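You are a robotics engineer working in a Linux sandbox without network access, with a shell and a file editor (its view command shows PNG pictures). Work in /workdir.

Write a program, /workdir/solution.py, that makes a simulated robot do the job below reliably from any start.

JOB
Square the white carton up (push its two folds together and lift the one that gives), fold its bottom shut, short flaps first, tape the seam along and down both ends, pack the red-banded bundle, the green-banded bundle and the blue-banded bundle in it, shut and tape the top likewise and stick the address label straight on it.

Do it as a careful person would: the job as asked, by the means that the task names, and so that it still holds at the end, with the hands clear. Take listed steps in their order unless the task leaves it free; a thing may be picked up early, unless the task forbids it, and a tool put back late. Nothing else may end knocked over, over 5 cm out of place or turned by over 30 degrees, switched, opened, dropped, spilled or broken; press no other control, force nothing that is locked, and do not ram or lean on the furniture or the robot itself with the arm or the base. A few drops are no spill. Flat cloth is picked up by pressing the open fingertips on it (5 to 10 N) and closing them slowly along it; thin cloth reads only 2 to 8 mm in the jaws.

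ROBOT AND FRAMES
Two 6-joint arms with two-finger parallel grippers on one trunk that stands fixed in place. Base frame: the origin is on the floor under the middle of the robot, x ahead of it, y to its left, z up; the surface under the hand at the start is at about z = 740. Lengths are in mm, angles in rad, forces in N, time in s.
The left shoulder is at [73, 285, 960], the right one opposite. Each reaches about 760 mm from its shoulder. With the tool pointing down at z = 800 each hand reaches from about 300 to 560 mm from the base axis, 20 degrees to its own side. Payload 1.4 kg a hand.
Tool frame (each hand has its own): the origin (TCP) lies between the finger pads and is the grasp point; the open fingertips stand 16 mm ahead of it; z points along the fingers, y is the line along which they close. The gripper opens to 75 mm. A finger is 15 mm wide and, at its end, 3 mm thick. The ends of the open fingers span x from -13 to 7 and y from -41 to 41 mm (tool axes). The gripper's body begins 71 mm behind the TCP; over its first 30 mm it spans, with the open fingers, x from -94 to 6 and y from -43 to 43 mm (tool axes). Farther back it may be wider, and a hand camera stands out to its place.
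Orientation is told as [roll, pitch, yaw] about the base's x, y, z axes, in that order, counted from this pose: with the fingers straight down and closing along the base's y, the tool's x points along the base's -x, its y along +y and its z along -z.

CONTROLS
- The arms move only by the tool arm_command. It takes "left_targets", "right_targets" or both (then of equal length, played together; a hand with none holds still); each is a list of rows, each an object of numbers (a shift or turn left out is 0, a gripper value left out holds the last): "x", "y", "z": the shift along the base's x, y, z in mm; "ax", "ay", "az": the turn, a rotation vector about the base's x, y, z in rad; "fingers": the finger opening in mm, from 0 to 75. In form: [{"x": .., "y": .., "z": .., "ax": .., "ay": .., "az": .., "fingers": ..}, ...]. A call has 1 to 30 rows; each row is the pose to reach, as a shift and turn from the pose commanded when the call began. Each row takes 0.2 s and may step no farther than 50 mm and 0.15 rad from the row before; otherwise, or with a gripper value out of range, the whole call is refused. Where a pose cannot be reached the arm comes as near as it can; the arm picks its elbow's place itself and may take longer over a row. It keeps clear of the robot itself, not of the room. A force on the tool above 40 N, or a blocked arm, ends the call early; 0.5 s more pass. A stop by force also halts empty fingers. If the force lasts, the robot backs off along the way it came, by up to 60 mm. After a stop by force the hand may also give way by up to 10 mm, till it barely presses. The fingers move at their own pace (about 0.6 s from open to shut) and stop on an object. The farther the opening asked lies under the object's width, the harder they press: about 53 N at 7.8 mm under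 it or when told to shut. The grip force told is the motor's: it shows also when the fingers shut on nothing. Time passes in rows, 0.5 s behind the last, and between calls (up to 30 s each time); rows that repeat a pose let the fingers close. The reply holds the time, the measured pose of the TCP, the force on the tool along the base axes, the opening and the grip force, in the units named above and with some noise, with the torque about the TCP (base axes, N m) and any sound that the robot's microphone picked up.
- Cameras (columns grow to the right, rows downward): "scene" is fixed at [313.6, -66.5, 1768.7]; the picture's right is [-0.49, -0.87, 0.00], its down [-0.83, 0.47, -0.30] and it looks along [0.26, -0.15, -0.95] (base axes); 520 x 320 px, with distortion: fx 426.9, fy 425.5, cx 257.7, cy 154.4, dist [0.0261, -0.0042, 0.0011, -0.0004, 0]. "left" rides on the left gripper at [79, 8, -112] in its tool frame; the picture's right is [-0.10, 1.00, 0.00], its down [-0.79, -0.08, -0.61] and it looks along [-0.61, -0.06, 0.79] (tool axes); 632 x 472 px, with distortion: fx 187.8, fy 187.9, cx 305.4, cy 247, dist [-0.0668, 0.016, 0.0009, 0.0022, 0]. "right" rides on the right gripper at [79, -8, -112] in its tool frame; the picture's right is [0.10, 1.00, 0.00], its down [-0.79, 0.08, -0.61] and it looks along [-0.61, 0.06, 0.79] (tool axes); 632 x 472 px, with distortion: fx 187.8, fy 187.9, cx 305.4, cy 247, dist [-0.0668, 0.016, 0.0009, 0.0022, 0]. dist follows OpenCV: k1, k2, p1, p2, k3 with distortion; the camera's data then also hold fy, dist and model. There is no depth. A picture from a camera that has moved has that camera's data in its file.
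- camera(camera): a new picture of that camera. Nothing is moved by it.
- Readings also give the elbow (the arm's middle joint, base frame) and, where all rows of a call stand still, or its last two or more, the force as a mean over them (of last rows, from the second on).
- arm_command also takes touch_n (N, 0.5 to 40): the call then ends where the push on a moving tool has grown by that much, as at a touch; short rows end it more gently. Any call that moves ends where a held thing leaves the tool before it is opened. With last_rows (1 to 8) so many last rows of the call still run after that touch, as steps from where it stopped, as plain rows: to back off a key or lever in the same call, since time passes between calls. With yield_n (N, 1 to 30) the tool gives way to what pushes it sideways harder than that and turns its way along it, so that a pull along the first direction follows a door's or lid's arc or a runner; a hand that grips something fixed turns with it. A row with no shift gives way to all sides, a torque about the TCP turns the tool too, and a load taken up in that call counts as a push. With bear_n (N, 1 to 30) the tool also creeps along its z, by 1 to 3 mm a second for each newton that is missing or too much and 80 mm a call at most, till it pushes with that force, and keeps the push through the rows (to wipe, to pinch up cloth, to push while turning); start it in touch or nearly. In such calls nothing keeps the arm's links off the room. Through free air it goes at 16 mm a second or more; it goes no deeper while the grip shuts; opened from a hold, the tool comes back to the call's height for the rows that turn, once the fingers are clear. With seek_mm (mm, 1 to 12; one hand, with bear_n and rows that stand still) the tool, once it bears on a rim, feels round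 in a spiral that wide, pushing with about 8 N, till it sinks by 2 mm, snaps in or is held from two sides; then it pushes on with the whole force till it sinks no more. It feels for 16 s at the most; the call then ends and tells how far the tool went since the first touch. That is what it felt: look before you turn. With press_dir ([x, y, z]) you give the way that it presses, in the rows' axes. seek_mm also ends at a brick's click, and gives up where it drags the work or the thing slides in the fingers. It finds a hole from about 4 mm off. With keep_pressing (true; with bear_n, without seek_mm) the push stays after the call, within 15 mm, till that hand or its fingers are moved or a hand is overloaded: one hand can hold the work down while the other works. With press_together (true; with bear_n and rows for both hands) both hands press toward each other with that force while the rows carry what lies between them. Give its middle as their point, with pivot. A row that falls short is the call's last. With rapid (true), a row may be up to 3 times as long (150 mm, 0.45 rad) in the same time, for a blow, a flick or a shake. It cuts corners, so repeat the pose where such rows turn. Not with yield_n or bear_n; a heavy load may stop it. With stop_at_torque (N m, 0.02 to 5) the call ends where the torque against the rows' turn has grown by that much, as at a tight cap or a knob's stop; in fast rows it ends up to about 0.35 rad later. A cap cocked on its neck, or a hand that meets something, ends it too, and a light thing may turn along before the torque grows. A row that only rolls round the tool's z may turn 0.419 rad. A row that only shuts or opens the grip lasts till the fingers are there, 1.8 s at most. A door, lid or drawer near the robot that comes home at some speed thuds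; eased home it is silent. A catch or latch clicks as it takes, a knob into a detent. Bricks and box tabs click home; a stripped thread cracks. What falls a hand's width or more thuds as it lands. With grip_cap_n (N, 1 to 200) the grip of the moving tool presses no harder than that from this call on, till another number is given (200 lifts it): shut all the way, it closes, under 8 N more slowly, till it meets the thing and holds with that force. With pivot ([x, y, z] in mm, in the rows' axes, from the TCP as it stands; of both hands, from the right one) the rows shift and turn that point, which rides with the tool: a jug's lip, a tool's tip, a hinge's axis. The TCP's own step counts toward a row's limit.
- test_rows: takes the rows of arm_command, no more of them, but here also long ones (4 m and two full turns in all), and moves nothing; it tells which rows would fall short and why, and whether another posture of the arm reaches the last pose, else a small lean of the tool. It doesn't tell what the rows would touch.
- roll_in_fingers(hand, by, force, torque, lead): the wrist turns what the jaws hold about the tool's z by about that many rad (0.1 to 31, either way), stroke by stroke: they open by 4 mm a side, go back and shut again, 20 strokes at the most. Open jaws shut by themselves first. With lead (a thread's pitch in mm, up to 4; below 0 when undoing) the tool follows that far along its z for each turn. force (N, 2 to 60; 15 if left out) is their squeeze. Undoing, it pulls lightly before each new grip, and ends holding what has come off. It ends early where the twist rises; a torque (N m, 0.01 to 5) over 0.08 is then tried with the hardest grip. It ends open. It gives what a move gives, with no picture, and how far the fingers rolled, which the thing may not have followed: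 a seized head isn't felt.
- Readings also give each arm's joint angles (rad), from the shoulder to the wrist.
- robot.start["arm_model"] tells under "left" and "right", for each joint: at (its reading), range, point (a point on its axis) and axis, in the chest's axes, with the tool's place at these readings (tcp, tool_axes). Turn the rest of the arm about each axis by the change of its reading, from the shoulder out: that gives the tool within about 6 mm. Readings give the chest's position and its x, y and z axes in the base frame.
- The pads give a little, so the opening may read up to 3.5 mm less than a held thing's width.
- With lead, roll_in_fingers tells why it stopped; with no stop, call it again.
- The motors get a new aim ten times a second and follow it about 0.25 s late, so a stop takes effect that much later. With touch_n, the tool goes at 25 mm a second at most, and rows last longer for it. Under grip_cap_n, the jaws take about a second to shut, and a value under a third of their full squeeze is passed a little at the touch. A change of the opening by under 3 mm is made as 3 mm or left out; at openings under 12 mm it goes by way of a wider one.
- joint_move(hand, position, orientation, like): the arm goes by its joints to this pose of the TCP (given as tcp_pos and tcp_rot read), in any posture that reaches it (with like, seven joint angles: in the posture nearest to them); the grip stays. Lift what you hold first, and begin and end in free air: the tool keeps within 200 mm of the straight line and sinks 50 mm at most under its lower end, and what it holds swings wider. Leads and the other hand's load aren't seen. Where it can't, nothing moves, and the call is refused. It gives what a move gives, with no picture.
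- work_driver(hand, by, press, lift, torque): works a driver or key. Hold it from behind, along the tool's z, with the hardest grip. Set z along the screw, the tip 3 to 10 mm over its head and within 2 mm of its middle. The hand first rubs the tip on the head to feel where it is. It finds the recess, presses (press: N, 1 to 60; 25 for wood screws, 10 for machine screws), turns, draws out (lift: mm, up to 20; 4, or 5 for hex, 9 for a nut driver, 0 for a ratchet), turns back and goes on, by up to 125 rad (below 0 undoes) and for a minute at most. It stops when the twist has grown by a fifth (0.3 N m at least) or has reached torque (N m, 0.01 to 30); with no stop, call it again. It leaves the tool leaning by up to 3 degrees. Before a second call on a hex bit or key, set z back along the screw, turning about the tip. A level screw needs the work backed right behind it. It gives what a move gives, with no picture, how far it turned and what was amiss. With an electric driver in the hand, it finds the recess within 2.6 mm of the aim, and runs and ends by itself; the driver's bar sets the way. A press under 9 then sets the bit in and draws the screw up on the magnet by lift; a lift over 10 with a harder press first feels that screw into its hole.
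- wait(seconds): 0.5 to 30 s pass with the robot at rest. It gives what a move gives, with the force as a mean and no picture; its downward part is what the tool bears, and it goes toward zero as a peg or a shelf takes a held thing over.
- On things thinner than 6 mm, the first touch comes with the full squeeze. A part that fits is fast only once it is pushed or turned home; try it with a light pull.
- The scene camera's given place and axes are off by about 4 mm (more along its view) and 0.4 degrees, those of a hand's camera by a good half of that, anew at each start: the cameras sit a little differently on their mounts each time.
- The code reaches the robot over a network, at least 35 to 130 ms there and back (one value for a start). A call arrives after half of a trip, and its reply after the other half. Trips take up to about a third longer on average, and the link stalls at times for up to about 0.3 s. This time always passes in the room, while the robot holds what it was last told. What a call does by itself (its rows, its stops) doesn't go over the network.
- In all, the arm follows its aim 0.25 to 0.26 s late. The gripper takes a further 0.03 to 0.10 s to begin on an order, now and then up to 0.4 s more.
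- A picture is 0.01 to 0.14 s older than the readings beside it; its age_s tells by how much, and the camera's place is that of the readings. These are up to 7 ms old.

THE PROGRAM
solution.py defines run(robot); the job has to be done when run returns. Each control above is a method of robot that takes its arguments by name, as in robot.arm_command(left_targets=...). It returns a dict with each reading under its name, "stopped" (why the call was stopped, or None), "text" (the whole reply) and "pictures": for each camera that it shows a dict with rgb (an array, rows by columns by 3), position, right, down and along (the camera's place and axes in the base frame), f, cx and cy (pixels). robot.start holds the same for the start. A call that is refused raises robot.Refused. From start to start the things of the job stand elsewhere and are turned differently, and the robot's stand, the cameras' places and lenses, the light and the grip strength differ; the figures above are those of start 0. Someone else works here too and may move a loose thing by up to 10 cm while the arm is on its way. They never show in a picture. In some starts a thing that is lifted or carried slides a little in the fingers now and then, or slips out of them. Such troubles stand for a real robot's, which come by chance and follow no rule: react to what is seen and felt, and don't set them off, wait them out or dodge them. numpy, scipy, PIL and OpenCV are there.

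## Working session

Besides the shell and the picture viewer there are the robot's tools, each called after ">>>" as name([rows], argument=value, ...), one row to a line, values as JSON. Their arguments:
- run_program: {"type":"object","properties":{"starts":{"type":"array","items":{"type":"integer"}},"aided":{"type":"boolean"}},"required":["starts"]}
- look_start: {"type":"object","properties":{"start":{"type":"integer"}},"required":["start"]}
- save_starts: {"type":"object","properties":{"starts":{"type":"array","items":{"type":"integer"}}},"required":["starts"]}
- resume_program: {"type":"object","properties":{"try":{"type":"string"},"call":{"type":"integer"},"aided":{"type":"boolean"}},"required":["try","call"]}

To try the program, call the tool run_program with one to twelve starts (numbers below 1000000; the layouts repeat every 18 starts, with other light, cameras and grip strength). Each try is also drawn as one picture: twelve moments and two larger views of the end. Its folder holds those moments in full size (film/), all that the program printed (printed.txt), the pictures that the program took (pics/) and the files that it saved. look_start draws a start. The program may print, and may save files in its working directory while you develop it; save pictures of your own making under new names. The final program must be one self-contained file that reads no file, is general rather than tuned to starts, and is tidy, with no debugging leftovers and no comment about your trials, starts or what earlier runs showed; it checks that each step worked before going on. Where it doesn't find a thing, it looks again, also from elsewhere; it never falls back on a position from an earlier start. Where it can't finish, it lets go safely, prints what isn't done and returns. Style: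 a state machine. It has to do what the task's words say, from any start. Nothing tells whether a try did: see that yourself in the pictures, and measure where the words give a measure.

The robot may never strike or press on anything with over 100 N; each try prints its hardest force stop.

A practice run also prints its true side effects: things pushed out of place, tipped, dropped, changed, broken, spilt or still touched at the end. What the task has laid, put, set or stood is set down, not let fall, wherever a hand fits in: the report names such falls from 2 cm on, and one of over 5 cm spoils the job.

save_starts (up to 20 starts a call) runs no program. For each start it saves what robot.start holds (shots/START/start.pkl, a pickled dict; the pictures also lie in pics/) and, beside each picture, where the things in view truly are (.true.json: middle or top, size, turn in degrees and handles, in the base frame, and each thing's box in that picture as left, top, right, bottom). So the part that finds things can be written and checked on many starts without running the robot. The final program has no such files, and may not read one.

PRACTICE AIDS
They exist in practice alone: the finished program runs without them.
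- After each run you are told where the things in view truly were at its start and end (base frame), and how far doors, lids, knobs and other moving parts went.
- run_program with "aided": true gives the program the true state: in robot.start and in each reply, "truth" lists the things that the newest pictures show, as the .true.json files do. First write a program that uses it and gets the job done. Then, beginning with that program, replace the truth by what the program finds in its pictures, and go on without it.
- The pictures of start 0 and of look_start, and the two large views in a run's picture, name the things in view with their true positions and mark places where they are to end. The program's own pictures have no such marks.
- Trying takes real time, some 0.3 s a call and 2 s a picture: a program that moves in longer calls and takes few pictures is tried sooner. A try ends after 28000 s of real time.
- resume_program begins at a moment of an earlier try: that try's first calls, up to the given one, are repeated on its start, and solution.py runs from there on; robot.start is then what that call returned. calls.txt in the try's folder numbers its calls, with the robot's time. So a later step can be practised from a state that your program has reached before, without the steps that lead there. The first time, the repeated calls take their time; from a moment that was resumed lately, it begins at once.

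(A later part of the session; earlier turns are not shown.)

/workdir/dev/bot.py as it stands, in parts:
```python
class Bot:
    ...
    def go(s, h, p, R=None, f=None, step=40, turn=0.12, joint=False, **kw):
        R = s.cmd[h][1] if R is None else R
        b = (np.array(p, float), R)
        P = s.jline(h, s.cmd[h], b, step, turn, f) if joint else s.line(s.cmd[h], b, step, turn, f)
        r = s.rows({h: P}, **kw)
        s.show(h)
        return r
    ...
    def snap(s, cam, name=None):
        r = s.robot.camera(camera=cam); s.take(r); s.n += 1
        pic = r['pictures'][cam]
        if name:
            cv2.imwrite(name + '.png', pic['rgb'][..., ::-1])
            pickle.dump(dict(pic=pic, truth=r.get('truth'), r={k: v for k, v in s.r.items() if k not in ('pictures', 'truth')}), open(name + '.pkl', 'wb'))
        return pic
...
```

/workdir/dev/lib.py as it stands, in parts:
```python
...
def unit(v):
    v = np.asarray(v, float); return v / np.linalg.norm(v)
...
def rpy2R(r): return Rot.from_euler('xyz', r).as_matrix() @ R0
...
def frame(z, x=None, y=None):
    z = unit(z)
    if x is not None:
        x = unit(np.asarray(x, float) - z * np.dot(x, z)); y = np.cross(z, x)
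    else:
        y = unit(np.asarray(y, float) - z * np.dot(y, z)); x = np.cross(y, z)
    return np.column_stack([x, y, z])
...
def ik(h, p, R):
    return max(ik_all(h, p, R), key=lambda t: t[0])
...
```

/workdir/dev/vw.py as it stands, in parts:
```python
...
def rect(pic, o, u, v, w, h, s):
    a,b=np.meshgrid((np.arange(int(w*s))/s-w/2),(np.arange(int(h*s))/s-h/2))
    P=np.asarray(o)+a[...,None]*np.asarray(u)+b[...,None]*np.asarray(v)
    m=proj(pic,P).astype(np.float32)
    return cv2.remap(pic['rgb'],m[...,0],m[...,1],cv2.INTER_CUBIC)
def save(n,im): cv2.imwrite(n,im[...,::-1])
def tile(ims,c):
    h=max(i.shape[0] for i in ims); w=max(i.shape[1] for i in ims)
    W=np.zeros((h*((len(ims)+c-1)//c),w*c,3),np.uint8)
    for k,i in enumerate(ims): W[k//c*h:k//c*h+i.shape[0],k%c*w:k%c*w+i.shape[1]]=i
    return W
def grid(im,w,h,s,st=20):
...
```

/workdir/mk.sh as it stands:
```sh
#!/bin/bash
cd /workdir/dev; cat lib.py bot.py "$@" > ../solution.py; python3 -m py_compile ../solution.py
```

>>> run_program(starts=[7])

```text
start 7: the program ran to its end; ended at 27 s after 37 calls; force stops 0; side effects: none; picture: runs/005_start7/film.png
truly, at the start (base frame, mm): red-banded bundle middle [593.0, 129.0, 757.0], turned -144.0 degrees; white carton inside top [389.0, -101.0, 818.0], turned -139.0 degrees; green-banded bundle middle [503.0, 47.0, 757.0], turned -130.0 degrees; blue-banded bundle middle [661.0, -11.0, 757.0], turned 154.0 degrees; address label middle [709.0, -129.0, 815.0], turned -126.0 degrees; white carton back bottom flap middle [247.0, -167.0, 751.0], turned to 0.0 degrees (shut 90.0, open 0.0); white carton back wall middle [306.0, -234.0, 751.0], turned to 178.0 degrees (shut 90.0, open 0.0); white carton right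 bottom flap middle [224.0, -193.0, 744.0], turned to -0.0 degrees (shut 90.0, open 0.0); white carton front bottom flap middle [360.0, -68.0, 742.0], turned to 0.0 degrees (shut 90.0, open 0.0); white carton left bottom flap middle [389.0, -48.0, 748.0], turned to 0.0 degrees (shut 90.0, open 0.0); white carton left wall middle [445.0, -111.0, 748.0], turned to 2.0 degrees (shut 90.0, open 0.0); white carton back top flap middle [365.0, -300.0, 751.0], turned to 0.0 degrees (shut 90.0, open 0.0); white carton front top flap middle [477.0, -201.0, 742.0], turned to 0.0 degrees (shut 90.0, open 0.0); white carton left top flap middle [501.0, -175.0, 748.0], turned to 0.0 degrees (shut 90.0, open 0.0); red tape gun middle [227.0, -513.0, 769.0], turned -44.0 degrees
truly, at the end (base frame, mm): red-banded bundle middle [593.0, 129.0, 757.0], turned -144.0 degrees; white carton inside top [389.0, -101.0, 818.0], turned -139.0 degrees; green-banded bundle middle [503.0, 47.0, 757.0], turned -130.0 degrees; blue-banded bundle middle [661.0, -11.0, 757.0], turned 154.0 degrees; address label middle [709.0, -129.0, 815.0], turned -126.0 degrees; white carton left bottom flap middle [389.0, -48.0, 748.0], turned to 0.0 degrees (shut 90.0, open 0.0); white carton front bottom flap middle [360.0, -68.0, 742.0], turned to 0.0 degrees (shut 90.0, open 0.0); white carton left wall middle [445.0, -111.0, 748.0], turned to 2.0 degrees (shut 90.0, open 0.0); white carton back bottom flap middle [247.0, -167.0, 751.0], turned to 0.0 degrees (shut 90.0, open 0.0); white carton back wall middle [306.0, -234.0, 751.0], turned to 178.0 degrees (shut 90.0, open 0.0); white carton left top flap middle [501.0, -175.0, 748.0], turned to 0.0 degrees (shut 90.0, open 0.0); white carton right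 bottom flap middle [224.0, -193.0, 744.0], turned to -0.0 degrees (shut 90.0, open 0.0); white carton back top flap middle [365.0, -300.0, 751.0], turned to 0.0 degrees (shut 90.0, open 0.0)
truly, parts that move: white carton back bottom flap turns from 90 (shut) to 0 (open) degrees: 0 at the start, 0 to 0 on the way, 0 at the end; white carton back wall turns from 90 (shut) to 0 (open) degrees: 178 at the start, 178 to 178 on the way, 178 at the end; white carton right bottom flap turns from 90 (shut) to 0 (open) degrees: -0 at the start, -0 to -0 on the way, -0 at the end; white carton front bottom flap turns from 90 (shut) to 0 (open) degrees: 0 at the start, 0 to 0 on the way, 0 at the end; white carton left bottom flap turns from 90 (shut) to 0 (open) degrees: 0 at the start, 0 to 0 on the way, 0 at the end; white carton left wall turns from 90 (shut) to 0 (open) degrees: 2 at the start, 2 to 2 on the way, 2 at the end; white carton back top flap turns from 90 (shut) to 0 (open) degrees: 0 at the start, 0 to 0 on the way, 0 at the end; white carton front top flap turns from 90 (shut) to 0 (open) degrees: 0 at the start, 0 to 0 on the way, 0 at the end
rr=[-0.18  0.03 -0.1 ] F=[-3.8  0.6 -1.2] M=[-0.1, 0.02, 0.0] o=75.0 g=0.2
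[8] t=8.0 left p=[329.8 101.5 932.4] err=[-0.2  1.5  2.4] rerr=[-0.11  0.11  0.  ] F=[-1.1  1.6 -0.9] M=[-0.05, 0.0, 0.0] o=0.0 g=37.2
[9] t=8.7 left p=[329.9 101.4 932.4] err=[-0.1  1.4  2.4] rerr=[-0.11  0.11  0.  ] F=[ 0.2  1.4 -0.8] M=[-0.05, -0.02, 0.0] o=0.0 g=36.8
1 0.14999999999999997 [ 394.82  -35.6  1038.75] 0.22758481491105131
[10] t=9.4 right p=[ 393.9  -37.8 1038.7] err=[-0.92 -2.2  -0.05] rerr=[-0.2  -0.11 -0.17] F=[-2.6  0.9  0. ] M=[-0.02, -0.02, -0.02] o=75.0 g=0.0
[14] t=12.8 left p=[328.9  98.8 930.2] err=[-1.1 -1.2  0.2] rerr=[ 0.14  0.39 -0.23] F=[ 1.9 -1.1  1.1] M=[0.04, 0.01, -0.06] o=75.0 g=0.0
[15] t=13.6 left p=[328.9  98.9 930.2] err=[-1.1 -1.1  0.2] rerr=[ 0.14  0.39 -0.34] F=[ 2.  -1.3  0.3] M=[0.01, -0.02, 0.02] o=75.0 g=0.1
2 0.14999999999999997 [ 353.94    8.29 1038.75] 0.3054556268172455
[16] t=14.6 right p=[ 354.8   10.3 1040.7] err=[0.86 2.01 1.95] rerr=[-0.04 -0.02 -0.03] F=[2.5 0.2 0.9] M=[0.01, 0.01, 0.01] o=75.0 g=0.1
[20] t=15.9 left p=[328.   99.5 930.2] err=[-2.  -0.5  0.2] rerr=[ 0.25  0.27 -0.17] F=[-0.2  0.1  0.2] M=[-0.02, 0.01, 0.0] o=0.0 g=39.0
[21] t=16.7 left p=[328.   99.5 930.2] err=[-2.  -0.5  0.2] rerr=[ 0.25  0.27 -0.17] F=[-0.4 -0.3 -0.8] M=[0.01, -0.01, -0.05] o=0.0 g=39.3
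3 0.14999999999999997 [ 353.94    8.29 1038.75] 0.3054556268172455
[22] t=17.4 right p=[ 354.8   10.6 1040.6] err=[0.86 2.31 1.85] rerr=[ 0.07 -0.03  0.04] F=[1.7 0.1 0.5] M=[0.02, 0.01, 0.02] o=75.0 g=0.0
[26] t=22.4 left p=[317.2 105.5 930.4] err=[-12.8   5.5   0.4] rerr=[-0.25 -0.15 19.37] F=[-0.2  1.3 -0.2] M=[0.01, 0.01, 0.02] o=75.0 g=0.0
[27] t=23.2 left p=[317.1 105.5 930.4] err=[-12.9   5.5   0.4] rerr=[-0.25 -0.15 19.37] F=[-0.9  1.3  0.2] M=[0.0, 0.02, 0.01] o=75.0 g=0.0
4 0.146 [ 360.66  -76.34 1042.3 ] 0.23620251549548543
[28] t=24.3 right p=[ 360.   -77.4 1042.3] err=[-0.66 -1.06 -0.  ] rerr=[ 0.12  0.71 -0.11] F=[5.5 0.2 1.9] M=[0.05, 0.03, 0.0] o=75.0 g=0.0
[32] t=25.6 left p=[317.6 105.  930.8] err=[-12.4   5.    0.8] rerr=[-0.35 -0.21 19.14] F=[-0.7  1.5  0. ] M=[0.02, 0.0, 0.0] o=0.0 g=36.3
[33] t=26.4 left p=[317.6 105.  930.8] err=[-12.4   5.    0.8] rerr=[-0.35 -0.21 19.14] F=[-1.2  1.2 -0.2] M=[0.03, -0.01, -0.01] o=0.0 g=36.1
5 0.14999999999999997 [ 360.66  -76.34 1042.3 ] 0.23620251549548543
[34] t=27.1 right p=[ 359.6  -77.  1042.8] err=[-1.06 -0.66  0.5 ] rerr=[ 0.19  0.61 -0.1 ] F=[ 0.8 -0.2 -0.2] M=[0.01, 0.02, 0.0] o=75.0 g=0.0
```

```bash
cd /workdir && cat > /tmp/t.py <<'E'
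import sys,glob; sys.path.insert(0,'/workdir/dev')
from vw import *
exec(open('/workdir/dev/lib.py').read())
ims=[]
for k in range(4):
    d=pickle.load(open(f'/workdir/runs/005_start7/h{k}.pkl','rb'))
    p=np.array(d['r']['left_tcp_pos']); R=rpy2R(d['r']['left_tcp_rot'])
    u=R[:,0] if k<2 else R[:,1]
    o=p+R@([0,-20,-100] if k==0 else [0,0,-100] if k==1 else [-40,0,-100])
    ims.append(grid(rect(d['pic'],o,u,R[:,2],280,320,2.2),280,320,2.2))
save('/workdir/v/a.png',tile(ims,2))
ims=[cv2.resize(pickle.load(open(f'/workdir/runs/005_start7/s{k}.pkl','rb'))['pic']['rgb'][20:220,120:320],None,fx=2.5,fy=2.5,interpolation=cv2.INTER_CUBIC) for k in range(6)]
save('/workdir/v/b.png',tile(ims,3))
E
python3 /tmp/t.py
```

```text
(no output)
```

View /workdir/v/a.png

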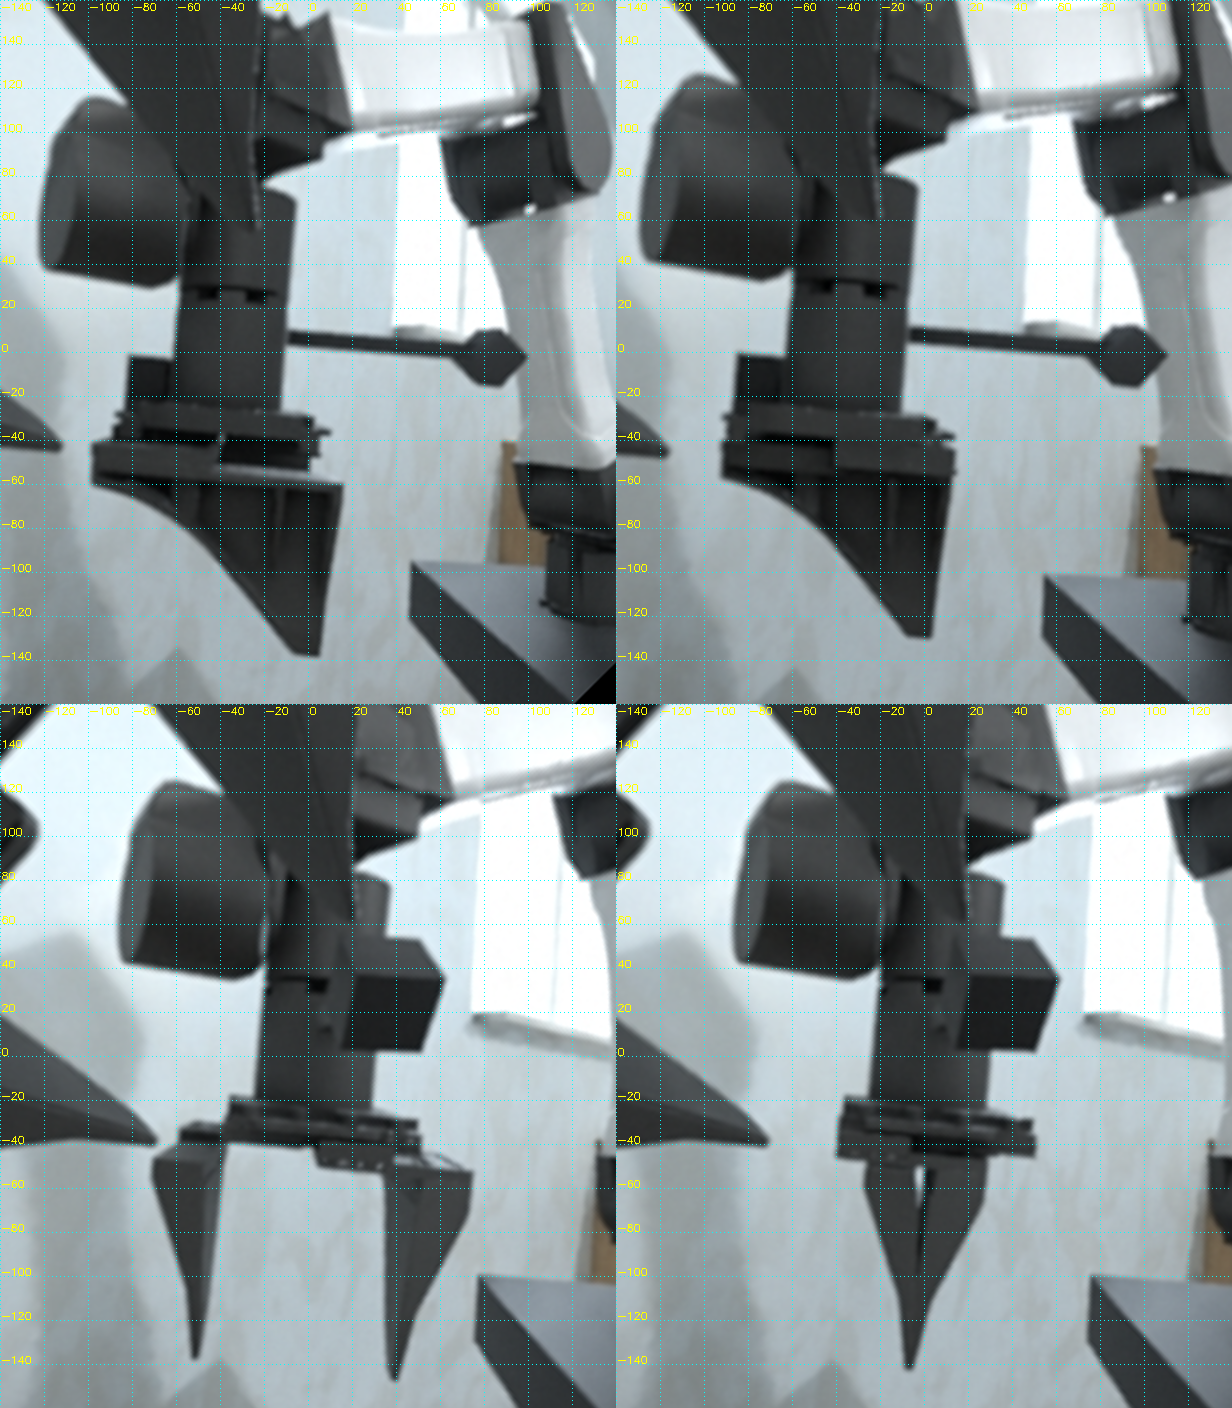

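```bash
cd /workdir && grep -a dict_keys runs/003_start9/printed.txt | cut -c380-900; python3 -c "
import pickle
d=pickle.load(open('runs/003_start9/gun3.pkl','rb'))
print([t['name'] for t in d['truth']])
"; ls runs/005_start7/film; python3 -c "
from PIL import Image
print(Image.open('/workdir/runs/005_start7/film/00_0s.png').size)"
```

```text
elbow', "right joints allow a turn about the tool's z of", 'chest position', 'chest axes', 'truth', 'pictures']) dict_keys([])
['red-banded bundle', 'white carton inside', 'green-banded bundle', 'blue-banded bundle', 'address label', 'red tape gun', 'white carton back top flap', 'white carton right wall', 'white carton back wall', 'letter u block', 'letter t block', 'white carton back bottom flap', 'letter r block', 'white carton left bottom flap', 'white carton front bottom flap', 'letter f block']
00_0s.png
01_7s.png
02_7s.png
03_10s.png
04_15s.png
05_15s.png
06_15s.png
07_18s.png
08_23s.png
09_24s.png
10_27s.png
11_27s.png
(640, 400)
```

```bash
cd /workdir && cat >> dev/bot.py <<'E'
def tr(b, keys=('carton',), full=False):
    T = b.r.get('truth') or []
    out = []
    for t in T:
        n = t['name']
        if not any(k in n for k in keys) or 'leaflet' in n: continue
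        s = ''.join(w[0] for w in n.replace('white carton', '').split()).upper() or 'C'
        if n.startswith('white carton ') and 'flap' in n: s = n.split()[2][0].upper() + n.split()[3][0]
        if full: out.append('\n      ' + str({k: v for k, v in t.items() if k not in ('box', 'shut_open', 'moves')}))
        elif 'now' in t: out.append(f"{s}={t['now']:.0f}" + (f"@{[int(x) for x in t['pivot']]}" if 'wall' in n else ''))
        else: out.append(f"{s}:{[int(x) for x in t.get('centre', t.get('top'))]} yaw {t.get('yaw')} tilt {t.get('tilt')}")
    print('    TRUTH', ' '.join(sorted(out)))
E
cat > dev/e4.py <<'E'
def run(robot):
    b = Bot(robot)
    lw=b.truth['white carton left wall']; bw=b.truth['white carton back wall']
    u=unit((np.array(lw['pivot'])-bw['pivot'])*[1,1,0]); w=np.cross(u,Z)
    RF=np.array(bw['pivot'])*[1,1,0]+Z*740; LF=RF+u*370
    print(u,w,RF,LF)
    RR=frame(-Z*math.cos(.3)+u*math.sin(.3),y=u)
    RL=frame(-Z*0.7-u*0.45+w*0.45,y=u)
    print(ik('right',RF-u*20+Z*20,RR),ik('left',LF+u*20+Z*20,RL))
    tipR=RR@[0,0,16]; tipL=RL@[0,0,16]
    b.go('right',RF-u*20+Z*90-tipR,RR,f=0,joint=True)
    b.go('left',LF+u*20+Z*120-tipL,RL,f=0,joint=True)
    b.snap('right','a0'); b.snap('left','a1')
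    for z in (30,15,5,0,-5,-10,-15,-5):
        b.go('right',RF-u*20+Z*z-tipR)
    for z in (30,15,5,0,-5,-10,-5):
        b.go('left',LF+u*20+Z*z-tipL)
    b.snap('right','a2'); b.snap('left','a3')
    b.go('left',LF+u*2-Z*2-tipL); tr(b)
    for d in (-5,5,15,20):
        b.go('right',RF+u*d-Z*2-tipR); tr(b)
    b.snap('right','a4'); b.snap('left','a5')
    for th in (5,10,20,30,45,60,75,90):
        a=math.radians(th)
        b.go('right',RF+u*(20+150-150*math.cos(a))+Z*(150*math.sin(a)-2)-tipR,step=10); 
        if th in (20,60,90): b.snap('right',f'r{th}');b.snap('left',f'l{th}'); b.snap('scene',f's{th}')
        tr(b)
    b.go('right',b.cmd['right'][0]-u*60,step=10); tr(b)
    b.go('right',b.cmd['right'][0]-u*40+Z*80,step=20); tr(b)
    b.snap('right','a6'); tr(b,full=True)
E
./mk.sh e4.py
```

```text
(no output)
```

>>> run_program(starts=[7], aided=true)

```text
start 7: the program crashed; ended at 2 s after 1 calls; force stops 0; side effects: none; picture: runs/006_start7/film.png
truly, at the start (base frame, mm): red-banded bundle middle [593.0, 129.0, 757.0], turned -144.0 degrees; white carton inside top [389.0, -101.0, 818.0], turned -139.0 degrees; green-banded bundle middle [503.0, 47.0, 757.0], turned -130.0 degrees; blue-banded bundle middle [661.0, -11.0, 757.0], turned 154.0 degrees; address label middle [709.0, -129.0, 815.0], turned -126.0 degrees; white carton back bottom flap middle [247.0, -167.0, 751.0], turned to 0.0 degrees (shut 90.0, open 0.0); white carton back wall middle [306.0, -234.0, 751.0], turned to 178.0 degrees (shut 90.0, open 0.0); white carton right bottom flap middle [224.0, -193.0, 744.0], turned to -0.0 degrees (shut 90.0, open 0.0); white carton front bottom flap middle [360.0, -68.0, 742.0], turned to 0.0 degrees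 (shut 90.0, open 0.0); white carton left bottom flap middle [389.0, -48.0, 748.0], turned to 0.0 degrees (shut 90.0, open 0.0); white carton left wall middle [445.0, -111.0, 748.0], turned to 2.0 degrees (shut 90.0, open 0.0); white carton back top flap middle [365.0, -300.0, 751.0], turned to 0.0 degrees (shut 90.0, open 0.0); white carton front top flap middle [477.0, -201.0, 742.0], turned to 0.0 degrees (shut 90.0, open 0.0); white carton left top flap middle [501.0, -175.0, 748.0], turned to 0.0 degrees (shut 90.0, open 0.0); red tape gun middle [227.0, -513.0, 769.0], turned -44.0 degrees
truly, at the end (base frame, mm): red-banded bundle middle [593.0, 129.0, 757.0], turned -144.0 degrees; white carton inside top [389.0, -101.0, 818.0], turned -139.0 degrees; green-banded bundle middle [503.0, 47.0, 757.0], turned -130.0 degrees; blue-banded bundle middle [661.0, -11.0, 757.0], turned 154.0 degrees; address label middle [709.0, -129.0, 815.0], turned -126.0 degrees; white carton right wall middle [280.0, -257.0, 744.0], turned to 2.0 degrees (shut 90.0, open 0.0); white carton back wall middle [306.0, -234.0, 751.0], turned to 178.0 degrees (shut 90.0, open 0.0); white carton right top flap middle [336.0, -321.0, 744.0], turned to -0.0 degrees (shut 90.0, open 0.0); white carton right bottom flap middle [224.0, -193.0, 744.0], turned to -0.0 degrees (shut 90.0, open 0.0); white carton back top flap middle [365.0, -300.0, 751.0], turned to 0.0 degrees (shut 90.0, open 0.0); white carton back bottom flap middle [247.0, -167.0, 751.0], turned to 0.0 degrees (shut 90.0, open 0.0); red tape gun middle [227.0, -513.0, 769.0], turned -44.0 degrees; white carton left bottom flap middle [389.0, -48.0, 748.0], turned to 0.0 degrees (shut 90.0, open 0.0); white carton front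 bottom flap middle [360.0, -68.0, 742.0], turned to 0.0 degrees (shut 90.0, open 0.0); white carton front top flap middle [477.0, -201.0, 742.0], turned to 0.0 degrees (shut 90.0, open 0.0); white carton left wall middle [445.0, -111.0, 748.0], turned to 2.0 degrees (shut 90.0, open 0.0)
truly, parts that move: white carton back bottom flap turns from 90 (shut) to 0 (open) degrees: 0 at the start, 0 to 0 on the way, 0 at the end; white carton back wall turns from 90 (shut) to 0 (open) degrees: 178 at the start, 178 to 178 on the way, 178 at the end; white carton right bottom flap turns from 90 (shut) to 0 (open) degrees: -0 at the start, -0 to -0 on the way, -0 at the end; white carton front bottom flap turns from 90 (shut) to 0 (open) degrees: 0 at the start, 0 to 0 on the way, 0 at the end; white carton left bottom flap turns from 90 (shut) to 0 (open) degrees: 0 at the start, 0 to 0 on the way, 0 at the end; white carton left wall turns from 90 (shut) to 0 (open) degrees: 2 at the start, 2 to 2 on the way, 2 at the end; white carton back top flap turns from 90 (shut) to 0 (open) degrees: 0 at the start, 0 to 0 on the way, 0 at the end; white carton front top flap turns from 90 (shut) to 0 (open) degrees: 0 at the start, 0 to 0 on the way, 0 at the end
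[0.75 0.66 0.  ] [ 0.66 -0.75  0.  ] [ 224. -307.  740.] [501.1  -61.81 740.  ]
(np.float64(0.22924316346635454), array([-0.55,  0.13,  2.82,  0.1 ,  1.28,  0.31])) (0.1507014977957325, array([ 0.5 ,  1.37,  0.59,  0.82,  0.92, -0.37]))
[1] t=2.1 right p=[ 227.5 -318.3  863.9] err=[22.02  5.09 18.61] rerr=[-1.61  2.36  6.51] F=[1.  0.6 1. ] M=[-0.02, 0.04, -0.01] o=0.0 g=37.3
Traceback (most recent call last):
  File "solution.py", line 201, in run
    b.go('left',LF+u*20+Z*120-tipL,RL,f=0,joint=True)
    ~~~~^^^^^^^^^^^^^^^^^^^^^^^^^^^^^^^^^^^^^^^^^^^^^
  File "solution.py", line 137, in go
    P = s.jline(h, s.cmd[h], b, step, turn, f) if joint else s.line(s.cmd[h], b, step, turn, f)
        ~~~~~~~^^^^^^^^^^^^^^^^^^^^^^^^^^^^^^^
  File "solution.py", line 127, in jline
    if m < 0: raise RuntimeError(f'unreachable {h} {b[0]} {m} {qb}')
              ^^^^^^^^^^^^^^^^^^^^^^^^^^^^^^^^^^^^^^^^^^^^^^^^^^^^^^
RuntimeError: unreachable left [516.73 -37.81 871.84] -0.23326217470711846 None
```

```bash
cd /workdir && sed -i "s/RL=frame(-Z\*0.7-u\*0.45+w\*0.45,y=u)/RL=frame(-Z*0.7-u*0.55+w*0.3,x=-w)/; s/RR=frame(-Z\*math.cos(.3)+u\*math.sin(.3),y=u)/RR=frame(-Z*math.cos(.3)+u*math.sin(.3),y=u)/" dev/e4.py && ./mk.sh e4.py && cat > /tmp/t.py <<'E'
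exec(open('/workdir/dev/lib.py').read())
u=np.array([.29,.957,0]); w=np.cross(u,Z); RF=np.array([328,-452,740.]); LF=RF+370*u
RR=frame(-Z*math.cos(.3)+u*math.sin(.3),y=u)
RL=frame(-Z*0.7-u*0.55+w*0.3,x=-w)
for z in (20,120): print(ik('right',RF-u*20+Z*z,RR),ik('left',LF+u*20+Z*z,RL))
E
python3 /tmp/t.py
```

```text
(np.float64(0.8227560810613146), array([-0.67,  0.71,  1.84,  0.71,  1.29, -0.39])) (1.0042186633071524, array([0.6 , 0.99, 1.44, 0.13, 1.09, 0.56]))
(np.float64(0.4948661831291443), array([-0.67,  0.5 ,  1.71,  1.04,  1.29, -0.39])) (0.9271452206876212, array([0.6 , 0.8 , 1.37, 0.4 , 1.09, 0.56]))
```

>>> run_program(starts=[1], aided=true)

```text
start 1: the program ran to its end; ended at 37 s after 48 calls; force stops 0; side effects: order carton is still touched; picture: runs/007_start1/film.png
truly, at the start (base frame, mm): red-banded bundle middle [689.0, 39.0, 757.0], turned 144.0 degrees; white carton inside top [359.0, -190.0, 818.0], turned -107.0 degrees; green-banded bundle middle [497.0, -15.0, 757.0], turned 33.0 degrees; blue-banded bundle middle [592.0, -75.0, 757.0], turned -135.0 degrees; address label middle [763.0, -82.0, 815.0], turned -155.0 degrees; white carton left bottom flap middle [331.0, -145.0, 748.0], turned to 0.0 degrees (shut 90.0, open 0.0); white carton front bottom flap middle [317.0, -177.0, 742.0], turned to 0.0 degrees (shut 90.0, open 0.0); white carton left wall middle [412.0, -169.0, 748.0], turned to 2.0 degrees (shut 90.0, open 0.0); white carton back bottom flap middle [274.0, -321.0, 751.0], turned to 0.0 degrees (shut 90.0, open 0.0); white carton back wall middle [359.0, -346.0, 751.0], turned to 178.0 degrees (shut 90.0, open 0.0); white carton left top flap middle [494.0, -193.0, 748.0], turned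 to 0.0 degrees (shut 90.0, open 0.0); white carton front top flap middle [487.0, -228.0, 742.0], turned to 0.0 degrees (shut 90.0, open 0.0); white carton back top flap middle [444.0, -372.0, 751.0], turned to 0.0 degrees (shut 90.0, open 0.0); red tape gun middle [199.0, -571.0, 769.0], turned -15.0 degrees; carton leaflet middle [647.0, -493.0, 873.0], turned -129.0 degrees
truly, at the end (base frame, mm): white carton middle [405.0, -191.0, 745.0], turned -109.0 degrees; red-banded bundle middle [689.0, 39.0, 757.0], turned 144.0 degrees; white carton inside top [362.0, -180.0, 822.0], turned -109.0 degrees; green-banded bundle middle [507.0, -6.0, 757.0], turned 36.0 degrees; blue-banded bundle middle [595.0, -71.0, 757.0], turned -135.0 degrees; address label middle [763.0, -82.0, 815.0], turned -155.0 degrees; white carton left wall middle [416.0, -158.0, 753.0], turned to 2.0 degrees (shut 90.0, open 0.0); white carton left bottom flap middle [336.0, -131.0, 753.0], turned to 0.2 degrees (shut 90.0, open 0.0); white carton left top flap middle [497.0, -186.0, 753.0], turned to 0.2 degrees (shut 90.0, open 0.0); white carton front bottom flap middle [321.0, -163.0, 745.0], turned to -0.1 degrees (shut 90.0, open 0.0); white carton front top flap middle [489.0, -220.0, 745.0], turned to -0.1 degrees (shut 90.0, open 0.0); white carton back wall middle [357.0, -334.0, 750.0], turned to 178.0 degrees (shut 90.0, open 0.0); white carton back top flap middle [441.0, -362.0, 749.0], turned to 0.5 degrees (shut 90.0, open 0.0); white carton back bottom flap middle [273.0, -305.0, 749.0], turned to 0.5 degrees (shut 90.0, open 0.0); red tape gun middle [199.0, -571.0, 769.0], turned -15.0 degrees; label feeder middle [774.0, -106.0, 777.0], turned -155.0 degrees
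truly, parts that move: white carton left bottom flap turns from 90 (shut) to 0 (open) degrees: 0 at the start, 0 to 0.2 on the way, 0.2 at the end; white carton front bottom flap turns from 90 (shut) to 0 (open) degrees: 0 at the start, -0.1 to 0 on the way, -0.1 at the end; white carton left wall turns from 90 (shut) to 0 (open) degrees: 2 at the start, 2 to 2 on the way, 2 at the end; white carton back bottom flap turns from 90 (shut) to 0 (open) degrees: 0 at the start, 0 to 0.5 on the way, 0.5 at the end; white carton back wall turns from 90 (shut) to 0 (open) degrees: 178 at the start, 178 to 178 on the way, 178 at the end; white carton left top flap turns from 90 (shut) to 0 (open) degrees: 0 at the start, 0 to 0.2 on the way, 0.2 at the end; white carton front top flap turns from 90 (shut) to 0 (open) degrees: 0 at the start, -0.1 to 0 on the way, -0.1 at the end; white carton back top flap turns from 90 (shut) to 0 (open) degrees: 0 at the start, 0 to 0.5 on the way, 0.5 at the end
, 857] yaw -103.0 tilt None LW=2@[412, -209, 811] Lb=0 Lt=0 RW=2@[397, -274, 835] Rb=-0
[46] t=35.0 right p=[ 350.  -402.5  903.3] err=[ -8.12 -51.37   0.01] rerr=[-13.52   1.73   0.56] F=[-4.2 -8.5  4.1] M=[-0.31, 0.03, 0.06] o=0.0 g=41.2
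    TRUTH BW=178@[344, -401, 895] Bb=0 Bt=0 C:[414, -176, 785] yaw -107.0 tilt 23 Fb=0 Ft=-0 I:[380, -134, 856] yaw -107.0 tilt None LW=2@[404, -208, 808] Lb=0 Lt=0 RW=2@[384, -272, 830] Rb=-0
[47] t=36.6 right p=[ 346.2 -388.8  982.7] err=[-0.47  0.66 -0.59] rerr=[-0.88  0.44  0.01] F=[-0.7  0.8 -1. ] M=[-0.06, 0.0, 0.01] o=0.0 g=41.1
    TRUTH BW=178@[322, -438, 744] Bb=0 Bt=0 C:[405, -191, 745] yaw -109.0 tilt 2 Fb=-0 Ft=-0 I:[362, -180, 822] yaw -109.0 tilt None LW=2@[392, -229, 752] Lb=0 Lt=0 RW=2@[370, -296, 744] Rb=-0
    TRUTH 
      {'name': 'white carton back bottom flap', 'centre': [273.0, -305.0, 749.0], 'handles': [[233.0, -329.0, 748.0]], 'axis': [-0.32, -0.95, -0.03], 'pivot': [309.0, -317.0, 750.0], 'now': 0.5} 
      {'name': 'white carton back top flap', 'centre': [441.0, -362.0, 749.0], 'handles': [[469.0, -372.0, 749.0]], 'axis': [0.32, 0.95, 0.03], 'pivot': [405.0, -350.0, 750.0], 'now': 0.5} 
      {'name': 'white carton back wall', 'centre': [357.0, -334.0, 750.0], 'axis': [-0.95, 0.32, 0.0], 'pivot': [322.0, -438.0, 744.0], 'now': 178.0} 
      {'name': 'white carton front bottom flap', 'centre': [321.0, -163.0, 745.0], 'handles': [[304.0, -120.0, 747.0]], 'axis': [0.32, 0.95, 0.03], 'pivot': [357.0, -175.0, 745.0], 'now': -0.1} 
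      {'name': 'white carton front top flap', 'centre': [489.0, -220.0, 745.0], 'handles': [[518.0, -229.0, 745.0]], 'axis': [-0.32, -0.95, -0.03], 'pivot': [453.0, -208.0, 745.0], 'now': -0.1} 
      {'name': 'white carton inside', 'top': [362.0, -180.0, 822.0], 'size': [208.0, 138.0], 'yaw': -109.0} 
      {'name': 'white carton left bottom flap', 'centre': [336.0, -131.0, 753.0], 'handles': [[300.0, -144.0, 753.0]], 'axis': [-0.32, -0.95, 0.0], 'pivot': [372.0, -143.0, 753.0], 'now': 0.2} 
      {'name': 'white carton left top flap', 'centre': [497.0, -186.0, 753.0], 'handles': [[525.0, -195.0, 753.0]], 'axis': [0.32, 0.95, 0.0], 'pivot': [461.0, -173.0, 753.0], 'now': 0.2} 
      {'name': 'white carton left wall', 'centre': [416.0, -158.0, 753.0], 'axis': [-0.95, 0.32, 0.0], 'pivot': [392.0, -229.0, 752.0], 'now': 2.0} 
      {'name': 'white carton', 'centre': [405.0, -191.0, 745.0], 'size': [220.0, 101.0, 4.0], 'yaw': -109.0, 'tilt': 2, 'foot_top_z': [740.0, 751.0]}
```

```bash
cd /workdir && cut -c1-220 runs/007_start1/printed.txt | head -52
```

```text
[0.29 0.96 0.  ] [ 0.96 -0.29  0.  ] [ 328. -452.  740.] [433.86 -97.47 740.  ]
(np.float64(0.8211413469007689), array([-0.67,  0.71,  1.83,  0.71,  1.29, -0.4 ])) (1.0182948387875963, array([0.6 , 0.98, 1.46, 0.12, 1.09, 0.57]))
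[1] t=2.2 right p=[ 318.2 -476.8  848.6] err=[-2.73 -1.11  3.31] rerr=[-0.15  0.1  -0.05] F=[-4.   4.5 -0.4] M=[-0.08, 0.01, 0.0] o=0.0 g=41.1
[2] t=4.4 left p=[436.2 -66.  871.4] err=[-1.16  1.86 -0.52] rerr=[ 0.57 -0.    0.31] F=[-4.9  2.1  0.6] M=[0.06, 0.03, 0.04] o=0.0 g=41.2
[5] t=5.7 right p=[ 318.8 -477.9  789.4] err=[-2.13 -2.21  4.11] rerr=[-0.27  0.08 -0.05] F=[-0.5 -0.3  0.8] M=[0.07, 0.04, -0.03] o=0.0 g=41.7
[6] t=6.5 right p=[ 319.9 -478.3  773.6] err=[-1.03 -2.61  3.31] rerr=[-0.27  0.08 -0.05] F=[-0.4 -0.3  0.9] M=[0.02, 0.04, -0.01] o=0.0 g=41.5
[7] t=7.3 right p=[ 319.7 -477.   763.2] err=[-1.23 -1.31  2.91] rerr=[-0.27  0.08  0.01] F=[ 0.7 -0.5  0.3] M=[0.01, 0.05, 0.03] o=0.0 g=40.7
[8] t=8.1 right p=[ 319.9 -477.2  757.9] err=[-1.03 -1.51  2.61] rerr=[-0.24  0.19  0.01] F=[-0.9 -0.4  0.2] M=[0.03, 0.02, 0.0] o=0.0 g=41.3
[9] t=8.9 right p=[ 320.3 -477.3  756.8] err=[-0.63 -1.61  6.51] rerr=[-0.24  0.19  0.01] F=[-3.3  2.   3.8] M=[-0.06, -0.04, 0.04] o=0.0 g=41.4
[10] t=9.7 right p=[ 321.  -477.6  756.2] err=[ 0.07 -1.91 10.91] rerr=[-0.42  0.    0.01] F=[-1.9  0.3  6.5] M=[-0.06, 0.0, 0.07] o=0.0 g=41.5
[11] t=10.5 right p=[ 320.8 -477.9  756. ] err=[-0.13 -2.21 15.71] rerr=[-0.42  0.    0.01] F=[-2.4  0.7  8.7] M=[-0.05, 0.01, 0.07] o=0.0 g=41.5
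[12] t=11.3 right p=[ 320.8 -477.4  756.7] err=[-0.13 -1.71  6.41] rerr=[-0.27  0.08  0.01] F=[-0.7 -0.5  3.3] M=[0.01, -0.05, 0.05] o=0.0 g=41.7
[13] t=12.5 left p=[436.8 -68.5 784.1] err=[-0.56 -0.64  2.18] rerr=[-0.17 -0.23  0.24] F=[-0.4  0.   1.1] M=[0.08, 0.0, -0.01] o=0.0 g=40.9
[14] t=13.3 left p=[435.5 -67.9 768.1] err=[-1.86 -0.04  1.18] rerr=[0.07 0.04 0.18] F=[-4.8  2.9  2.6] M=[0.03, 0.0, -0.01] o=0.0 g=40.5
[15] t=14.1 left p=[440.  -71.1 767.3] err=[ 2.64 -3.24 10.38] rerr=[-0.89 -0.86  0.18] F=[-2.2  1.1  4.2] M=[0.03, -0.03, 0.06] o=0.0 g=41.4
[16] t=14.9 left p=[439.9 -73.  766.6] err=[ 2.54 -5.14 14.68] rerr=[-1.56 -0.86 -0.35] F=[-3.2  3.   4.6] M=[0.12, -0.05, 0.05] o=0.0 g=41.0
[17] t=15.8 left p=[440.2 -75.1 765.5] err=[ 2.84 -7.24 18.58] rerr=[-2.34 -0.84 -0.73] F=[-1.8  0.6  3.9] M=[0.1, -0.07, -0.02] o=0.0 g=41.0
[18] t=16.6 left p=[441.6 -77.6 765. ] err=[ 4.24 -9.74 23.08] rerr=[-3.04 -1.3  -0.98] F=[-3.2  1.7  4.5] M=[0.04, -0.17, 0.02] o=0.0 g=40.5
[19] t=17.4 left p=[441.9 -77.2 765.4] err=[ 4.54 -9.34 18.48] rerr=[-2.93 -1.31 -0.89] F=[-2.5 -0.2  2.6] M=[-0.04, -0.01, -0.04] o=0.0 g=40.7
[22] t=18.4 left p=[438.3 -86.7 762.6] err=[ 6.09 -1.59 12.68] rerr=[-1.83 -0.78 -0.08] F=[-3.4  4.3  4. ] M=[0.0, -0.05, 0.0] o=0.0 g=41.1
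    TRUTH BW=178@[328, -452, 749] Bt=0 C:[402, -203, 742] yaw -107.0 tilt 0 Fb=0 Ft=0 I:[359, -190, 818] yaw -107.0 tilt None LW=2@[391, -241, 749] Lb=0 Lt=0 RW=2@[371, -308, 743] Rb=-0
[23] t=19.2 right p=[ 324.  -472.5  756.9] err=[ -1.22 -11.18   3.61] rerr=[-2.04  0.19  0.  ] F=[-0.7 -5.   4.8] M=[0.03, -0.07, 0.08] o=0.0 g=41.3
    TRUTH BW=178@[328, -452, 749] Bt=0 C:[402, -203, 742] yaw -107.0 tilt 0 Fb=0 Ft=0 I:[359, -190, 818] yaw -107.0 tilt None LW=2@[391, -241, 749] Lb=0 Lt=0 RW=2@[371, -308, 743] Rb=-0
[24] t=20.0 right p=[ 327.4 -466.9  757. ] err=[ -0.68 -15.16   3.71] rerr=[-2.92  0.03  0.22] F=[ 1.9 -7.6  3.4] M=[0.06, 0.01, 0.02] o=0.0 g=41.7
    TRUTH BW=178@[328, -452, 749] Bt=0 C:[402, -203, 742] yaw -107.0 tilt 0 Fb=0 Ft=0 I:[359, -190, 818] yaw -107.0 tilt None LW=2@[391, -241, 749] Lb=0 Lt=0 RW=2@[371, -308, 743] Rb=-0
[25] t=20.9 right p=[ 331.8 -457.5  756.9] err=[  0.86 -15.34   3.61] rerr=[-2.84 -0.11  0.22] F=[ 0.3 -3.8  3.6] M=[-0.01, -0.04, 0.0] o=0.0 g=41.2
    TRUTH BW=178@[328, -452, 749] Bb=0 Bt=0 C:[402, -203, 742] yaw -107.0 tilt 0 Fb=0 Ft=0 I:[359, -190, 818] yaw -107.0 tilt None LW=2@[391, -241, 749] Lb=0 Lt=0 RW=2@[371, -308, 743] Rb=-0
[26] t=21.7 right p=[ 334.5 -450.9  756.9] err=[  2.13 -13.53   3.61] rerr=[-2.54 -0.5   0.21] F=[-1.  -3.3  3.8] M=[-0.03, -0.02, 0.06] o=0.0 g=41.5
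    TRUTH BW=178@[329, -447, 749] Bb=0 Bt=0 C:[404, -198, 742] yaw -107.0 tilt 0 Fb=0 Ft=0 I:[361, -185, 819] yaw -107.0 tilt None LW=2@[392, -236, 749] Lb=0 Lt=0 RW=2@[372, -303, 743] Rb=-0
[29] t=22.9 right p=[ 333.5 -448.5  763.3] err=[  0.97 -11.68  -3.06] rerr=[-2.47 -0.28  0.22] F=[ 0.7 -4.  -1.6] M=[-0.03, -0.06, 0.02] o=0.0 g=40.9
    TRUTH BW=178@[329, -445, 754] Bb=0 Bt=0 C:[404, -196, 743] yaw -107.0 tilt 1 Fb=0 Ft=0 I:[362, -182, 820] yaw -107.0 tilt None LW=2@[392, -234, 751] Lb=0 Lt=0 RW=2@[372, -302, 747] Rb=-0
[30] t=23.9 right p=[ 333.1 -447.9  773.1] err=[  0.08 -12.72  -6.23] rerr=[-2.46 -0.23  0.28] F=[-1.1 -4.4 -1.2] M=[0.02, -0.07, 0.03] o=0.0 g=41.5
    TRUTH BW=178@[328, -444, 765] Bb=0 Bt=0 C:[404, -196, 746] yaw -107.0 tilt 2 Fb=0 Ft=0 I:[362, -180, 823] yaw -107.0 tilt None LW=2@[392, -234, 755] Lb=0 Lt=0 RW=2@[372, -301, 753] Rb=-0
[31] t=25.1 right p=[ 334.9 -445.2  800.3] err=[ -0.06 -16.5   -4.29] rerr=[-3.34 -0.39  0.37] F=[-1.  -3.8 -1.3] M=[0.01, -0.07, 0.02] o=0.0 g=41.4
    TRUTH BW=178@[330, -442, 792] Bb=0 Bt=0 C:[404, -196, 755] yaw -107.0 tilt 7 Fb=0 Ft=-0 I:[364, -174, 831] yaw -107.0 tilt None LW=2@[393, -233, 767] Lb=0 Lt=0 RW=2@[373, -300, 769] Rb=-0
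[35] t=26.7 right p=[ 337.6 -441.5  823.4] err=[ -0.52 -23.39  -4.89] rerr=[-4.73 -0.46  0.46] F=[-2.3 -4.1 -0.5] M=[0.05, 0.0, 0.05] o=0.0 g=41.4
    TRUTH BW=178@[333, -439, 815] Bb=0 Bt=0 C:[405, -195, 761] yaw -107.0 tilt 10 Fb=0 Ft=-0 I:[366, -169, 837] yaw -107.0 tilt None LW=2@[394, -231, 776] Lb=0 Lt=0 RW=2@[374, -298, 783] Rb=-0
[36] t=28.1 right p=[ 344.2 -433.5  856.3] err=[ -0.74 -38.23  -3.05] rerr=[-7.77 -0.65  0.46] F=[-2.5 -8.6  1.3] M=[-0.02, -0.1, 0.09] o=0.0 g=41.1
    TRUTH BW=178@[339, -432, 848] Bb=0 Bt=0 C:[407, -193, 771] yaw -106.0 tilt 16 Fb=0 Ft=-0 I:[370, -161, 845] yaw -106.0 tilt None LW=2@[397, -228, 789] Lb=0 Lt=0 RW=2@[378, -294, 802] Rb=-0
[37] t=29.5 right p=[ 355.3 -423.6  883. ] err=[  1.47 -58.1   -0.19] rerr=[-12.72  -0.88   0.35] F=[ -4.  -14.    4.3] M=[-0.03, -0.09, 0.09] o=0.0 g=41.3
    TRUTH BW=178@[350, -424, 875] Bb=0 Bt=0 C:[411, -190, 779] yaw -104.0 tilt 20 Fb=0 Ft=-0 I:[374, -154, 851] yaw -104.0 tilt None LW=2@[402, -224, 800] Lb=0 Lt=0 RW=2@[385, -290, 818] Rb=-0
[41] t=31.2 right p=[ 362.3 -412.2  901.9] err=[ -1.88 -81.36   3.73] rerr=[-18.43  -0.87  -0.  ] F=[ -6.7 -19.2   6.6] M=[-0.07, -0.06, 0.13] o=0.0 g=40.9
    TRUTH BW=178@[357, -415, 894] Bb=0 Bt=0 C:[413, -186, 785] yaw -104.0 tilt 23 Fb=0 Ft=-0 I:[377, -146, 855] yaw -104.0 tilt None LW=2@[405, -219, 808] Lb=0 Lt=0 RW=2@[389, -283, 830] Rb=-0
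[42] t=32.6 right p=[ 373.5 -399.2  910.3] err=[  -1.78 -105.56    7.01] rerr=[-24.81  -0.51  -0.64] F=[ -7.7 -23.5   9.1] M=[-0.2, -0.09, 0.14] o=0.0 g=40.9
    TRUTH BW=178@[366, -404, 903] Bb=0 Bt=0 C:[420, -177, 788] yaw -103.0 tilt 25 Fb=0 Ft=-0 I:[384, -136, 857] yaw -103.0 tilt None LW=2@[412, -209, 811] Lb=0 Lt=0 RW=2@[397, -274, 835] Rb=-0
[46] t=35.0 right p=[ 350.  -402.5  903.3] err=[ -8.12 -51.37   0.01] rerr=[-13.52   1.73   0.56] F=[-4.2 -8.5  4.1] M=[-0.31, 0.03, 0.06] o=0.0 g=41.2
    TRUTH BW=178@[344, -401, 895] Bb=0 Bt=0 C:[414, -176, 785] yaw -107.0 tilt 23 Fb=0 Ft=-0 I:[380, -134, 856] yaw -107.0 tilt None LW=2@[404, -208, 808] Lb=0 Lt=0 RW=2@[384, -272, 830] Rb=-0
[47] t=36.6 right p=[ 346.2 -388.8  982.7] err=[-0.47  0.66 -0.59] rerr=[-0.88  0.44  0.01] F=[-0.7  0.8 -1. ] M=[-0.06, 0.0, 0.01] o=0.0 g=41.1
    TRUTH BW=178@[322, -438, 744] Bb=0 Bt=0 C:[405, -191, 745] yaw -109.0 tilt 2 Fb=-0 Ft=-0 I:[362, -180, 822] yaw -109.0 tilt None LW=2@[392, -229, 752] Lb=0 Lt=0 RW=2@[370, -296, 744] Rb=-0
    TRUTH 
      {'name': 'white carton back bottom flap', 'centre': [273.0, -305.0, 749.0], 'handles': [[233.0, -329.0, 748.0]], 'axis': [-0.32, -0.95, -0.03], 'pivot': [309.0, -317.0, 750.0], 'now': 0.5} 
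      {'name': 'white carton back top flap', 'centre': [441.0, -362.0, 749.0], 'handles': [[469.0, -372.0, 749.0]], 'axis': [0.32, 0.95, 0.03], 'pivot': [405.0, -350.0, 750.0], 'now': 0.5} 
```

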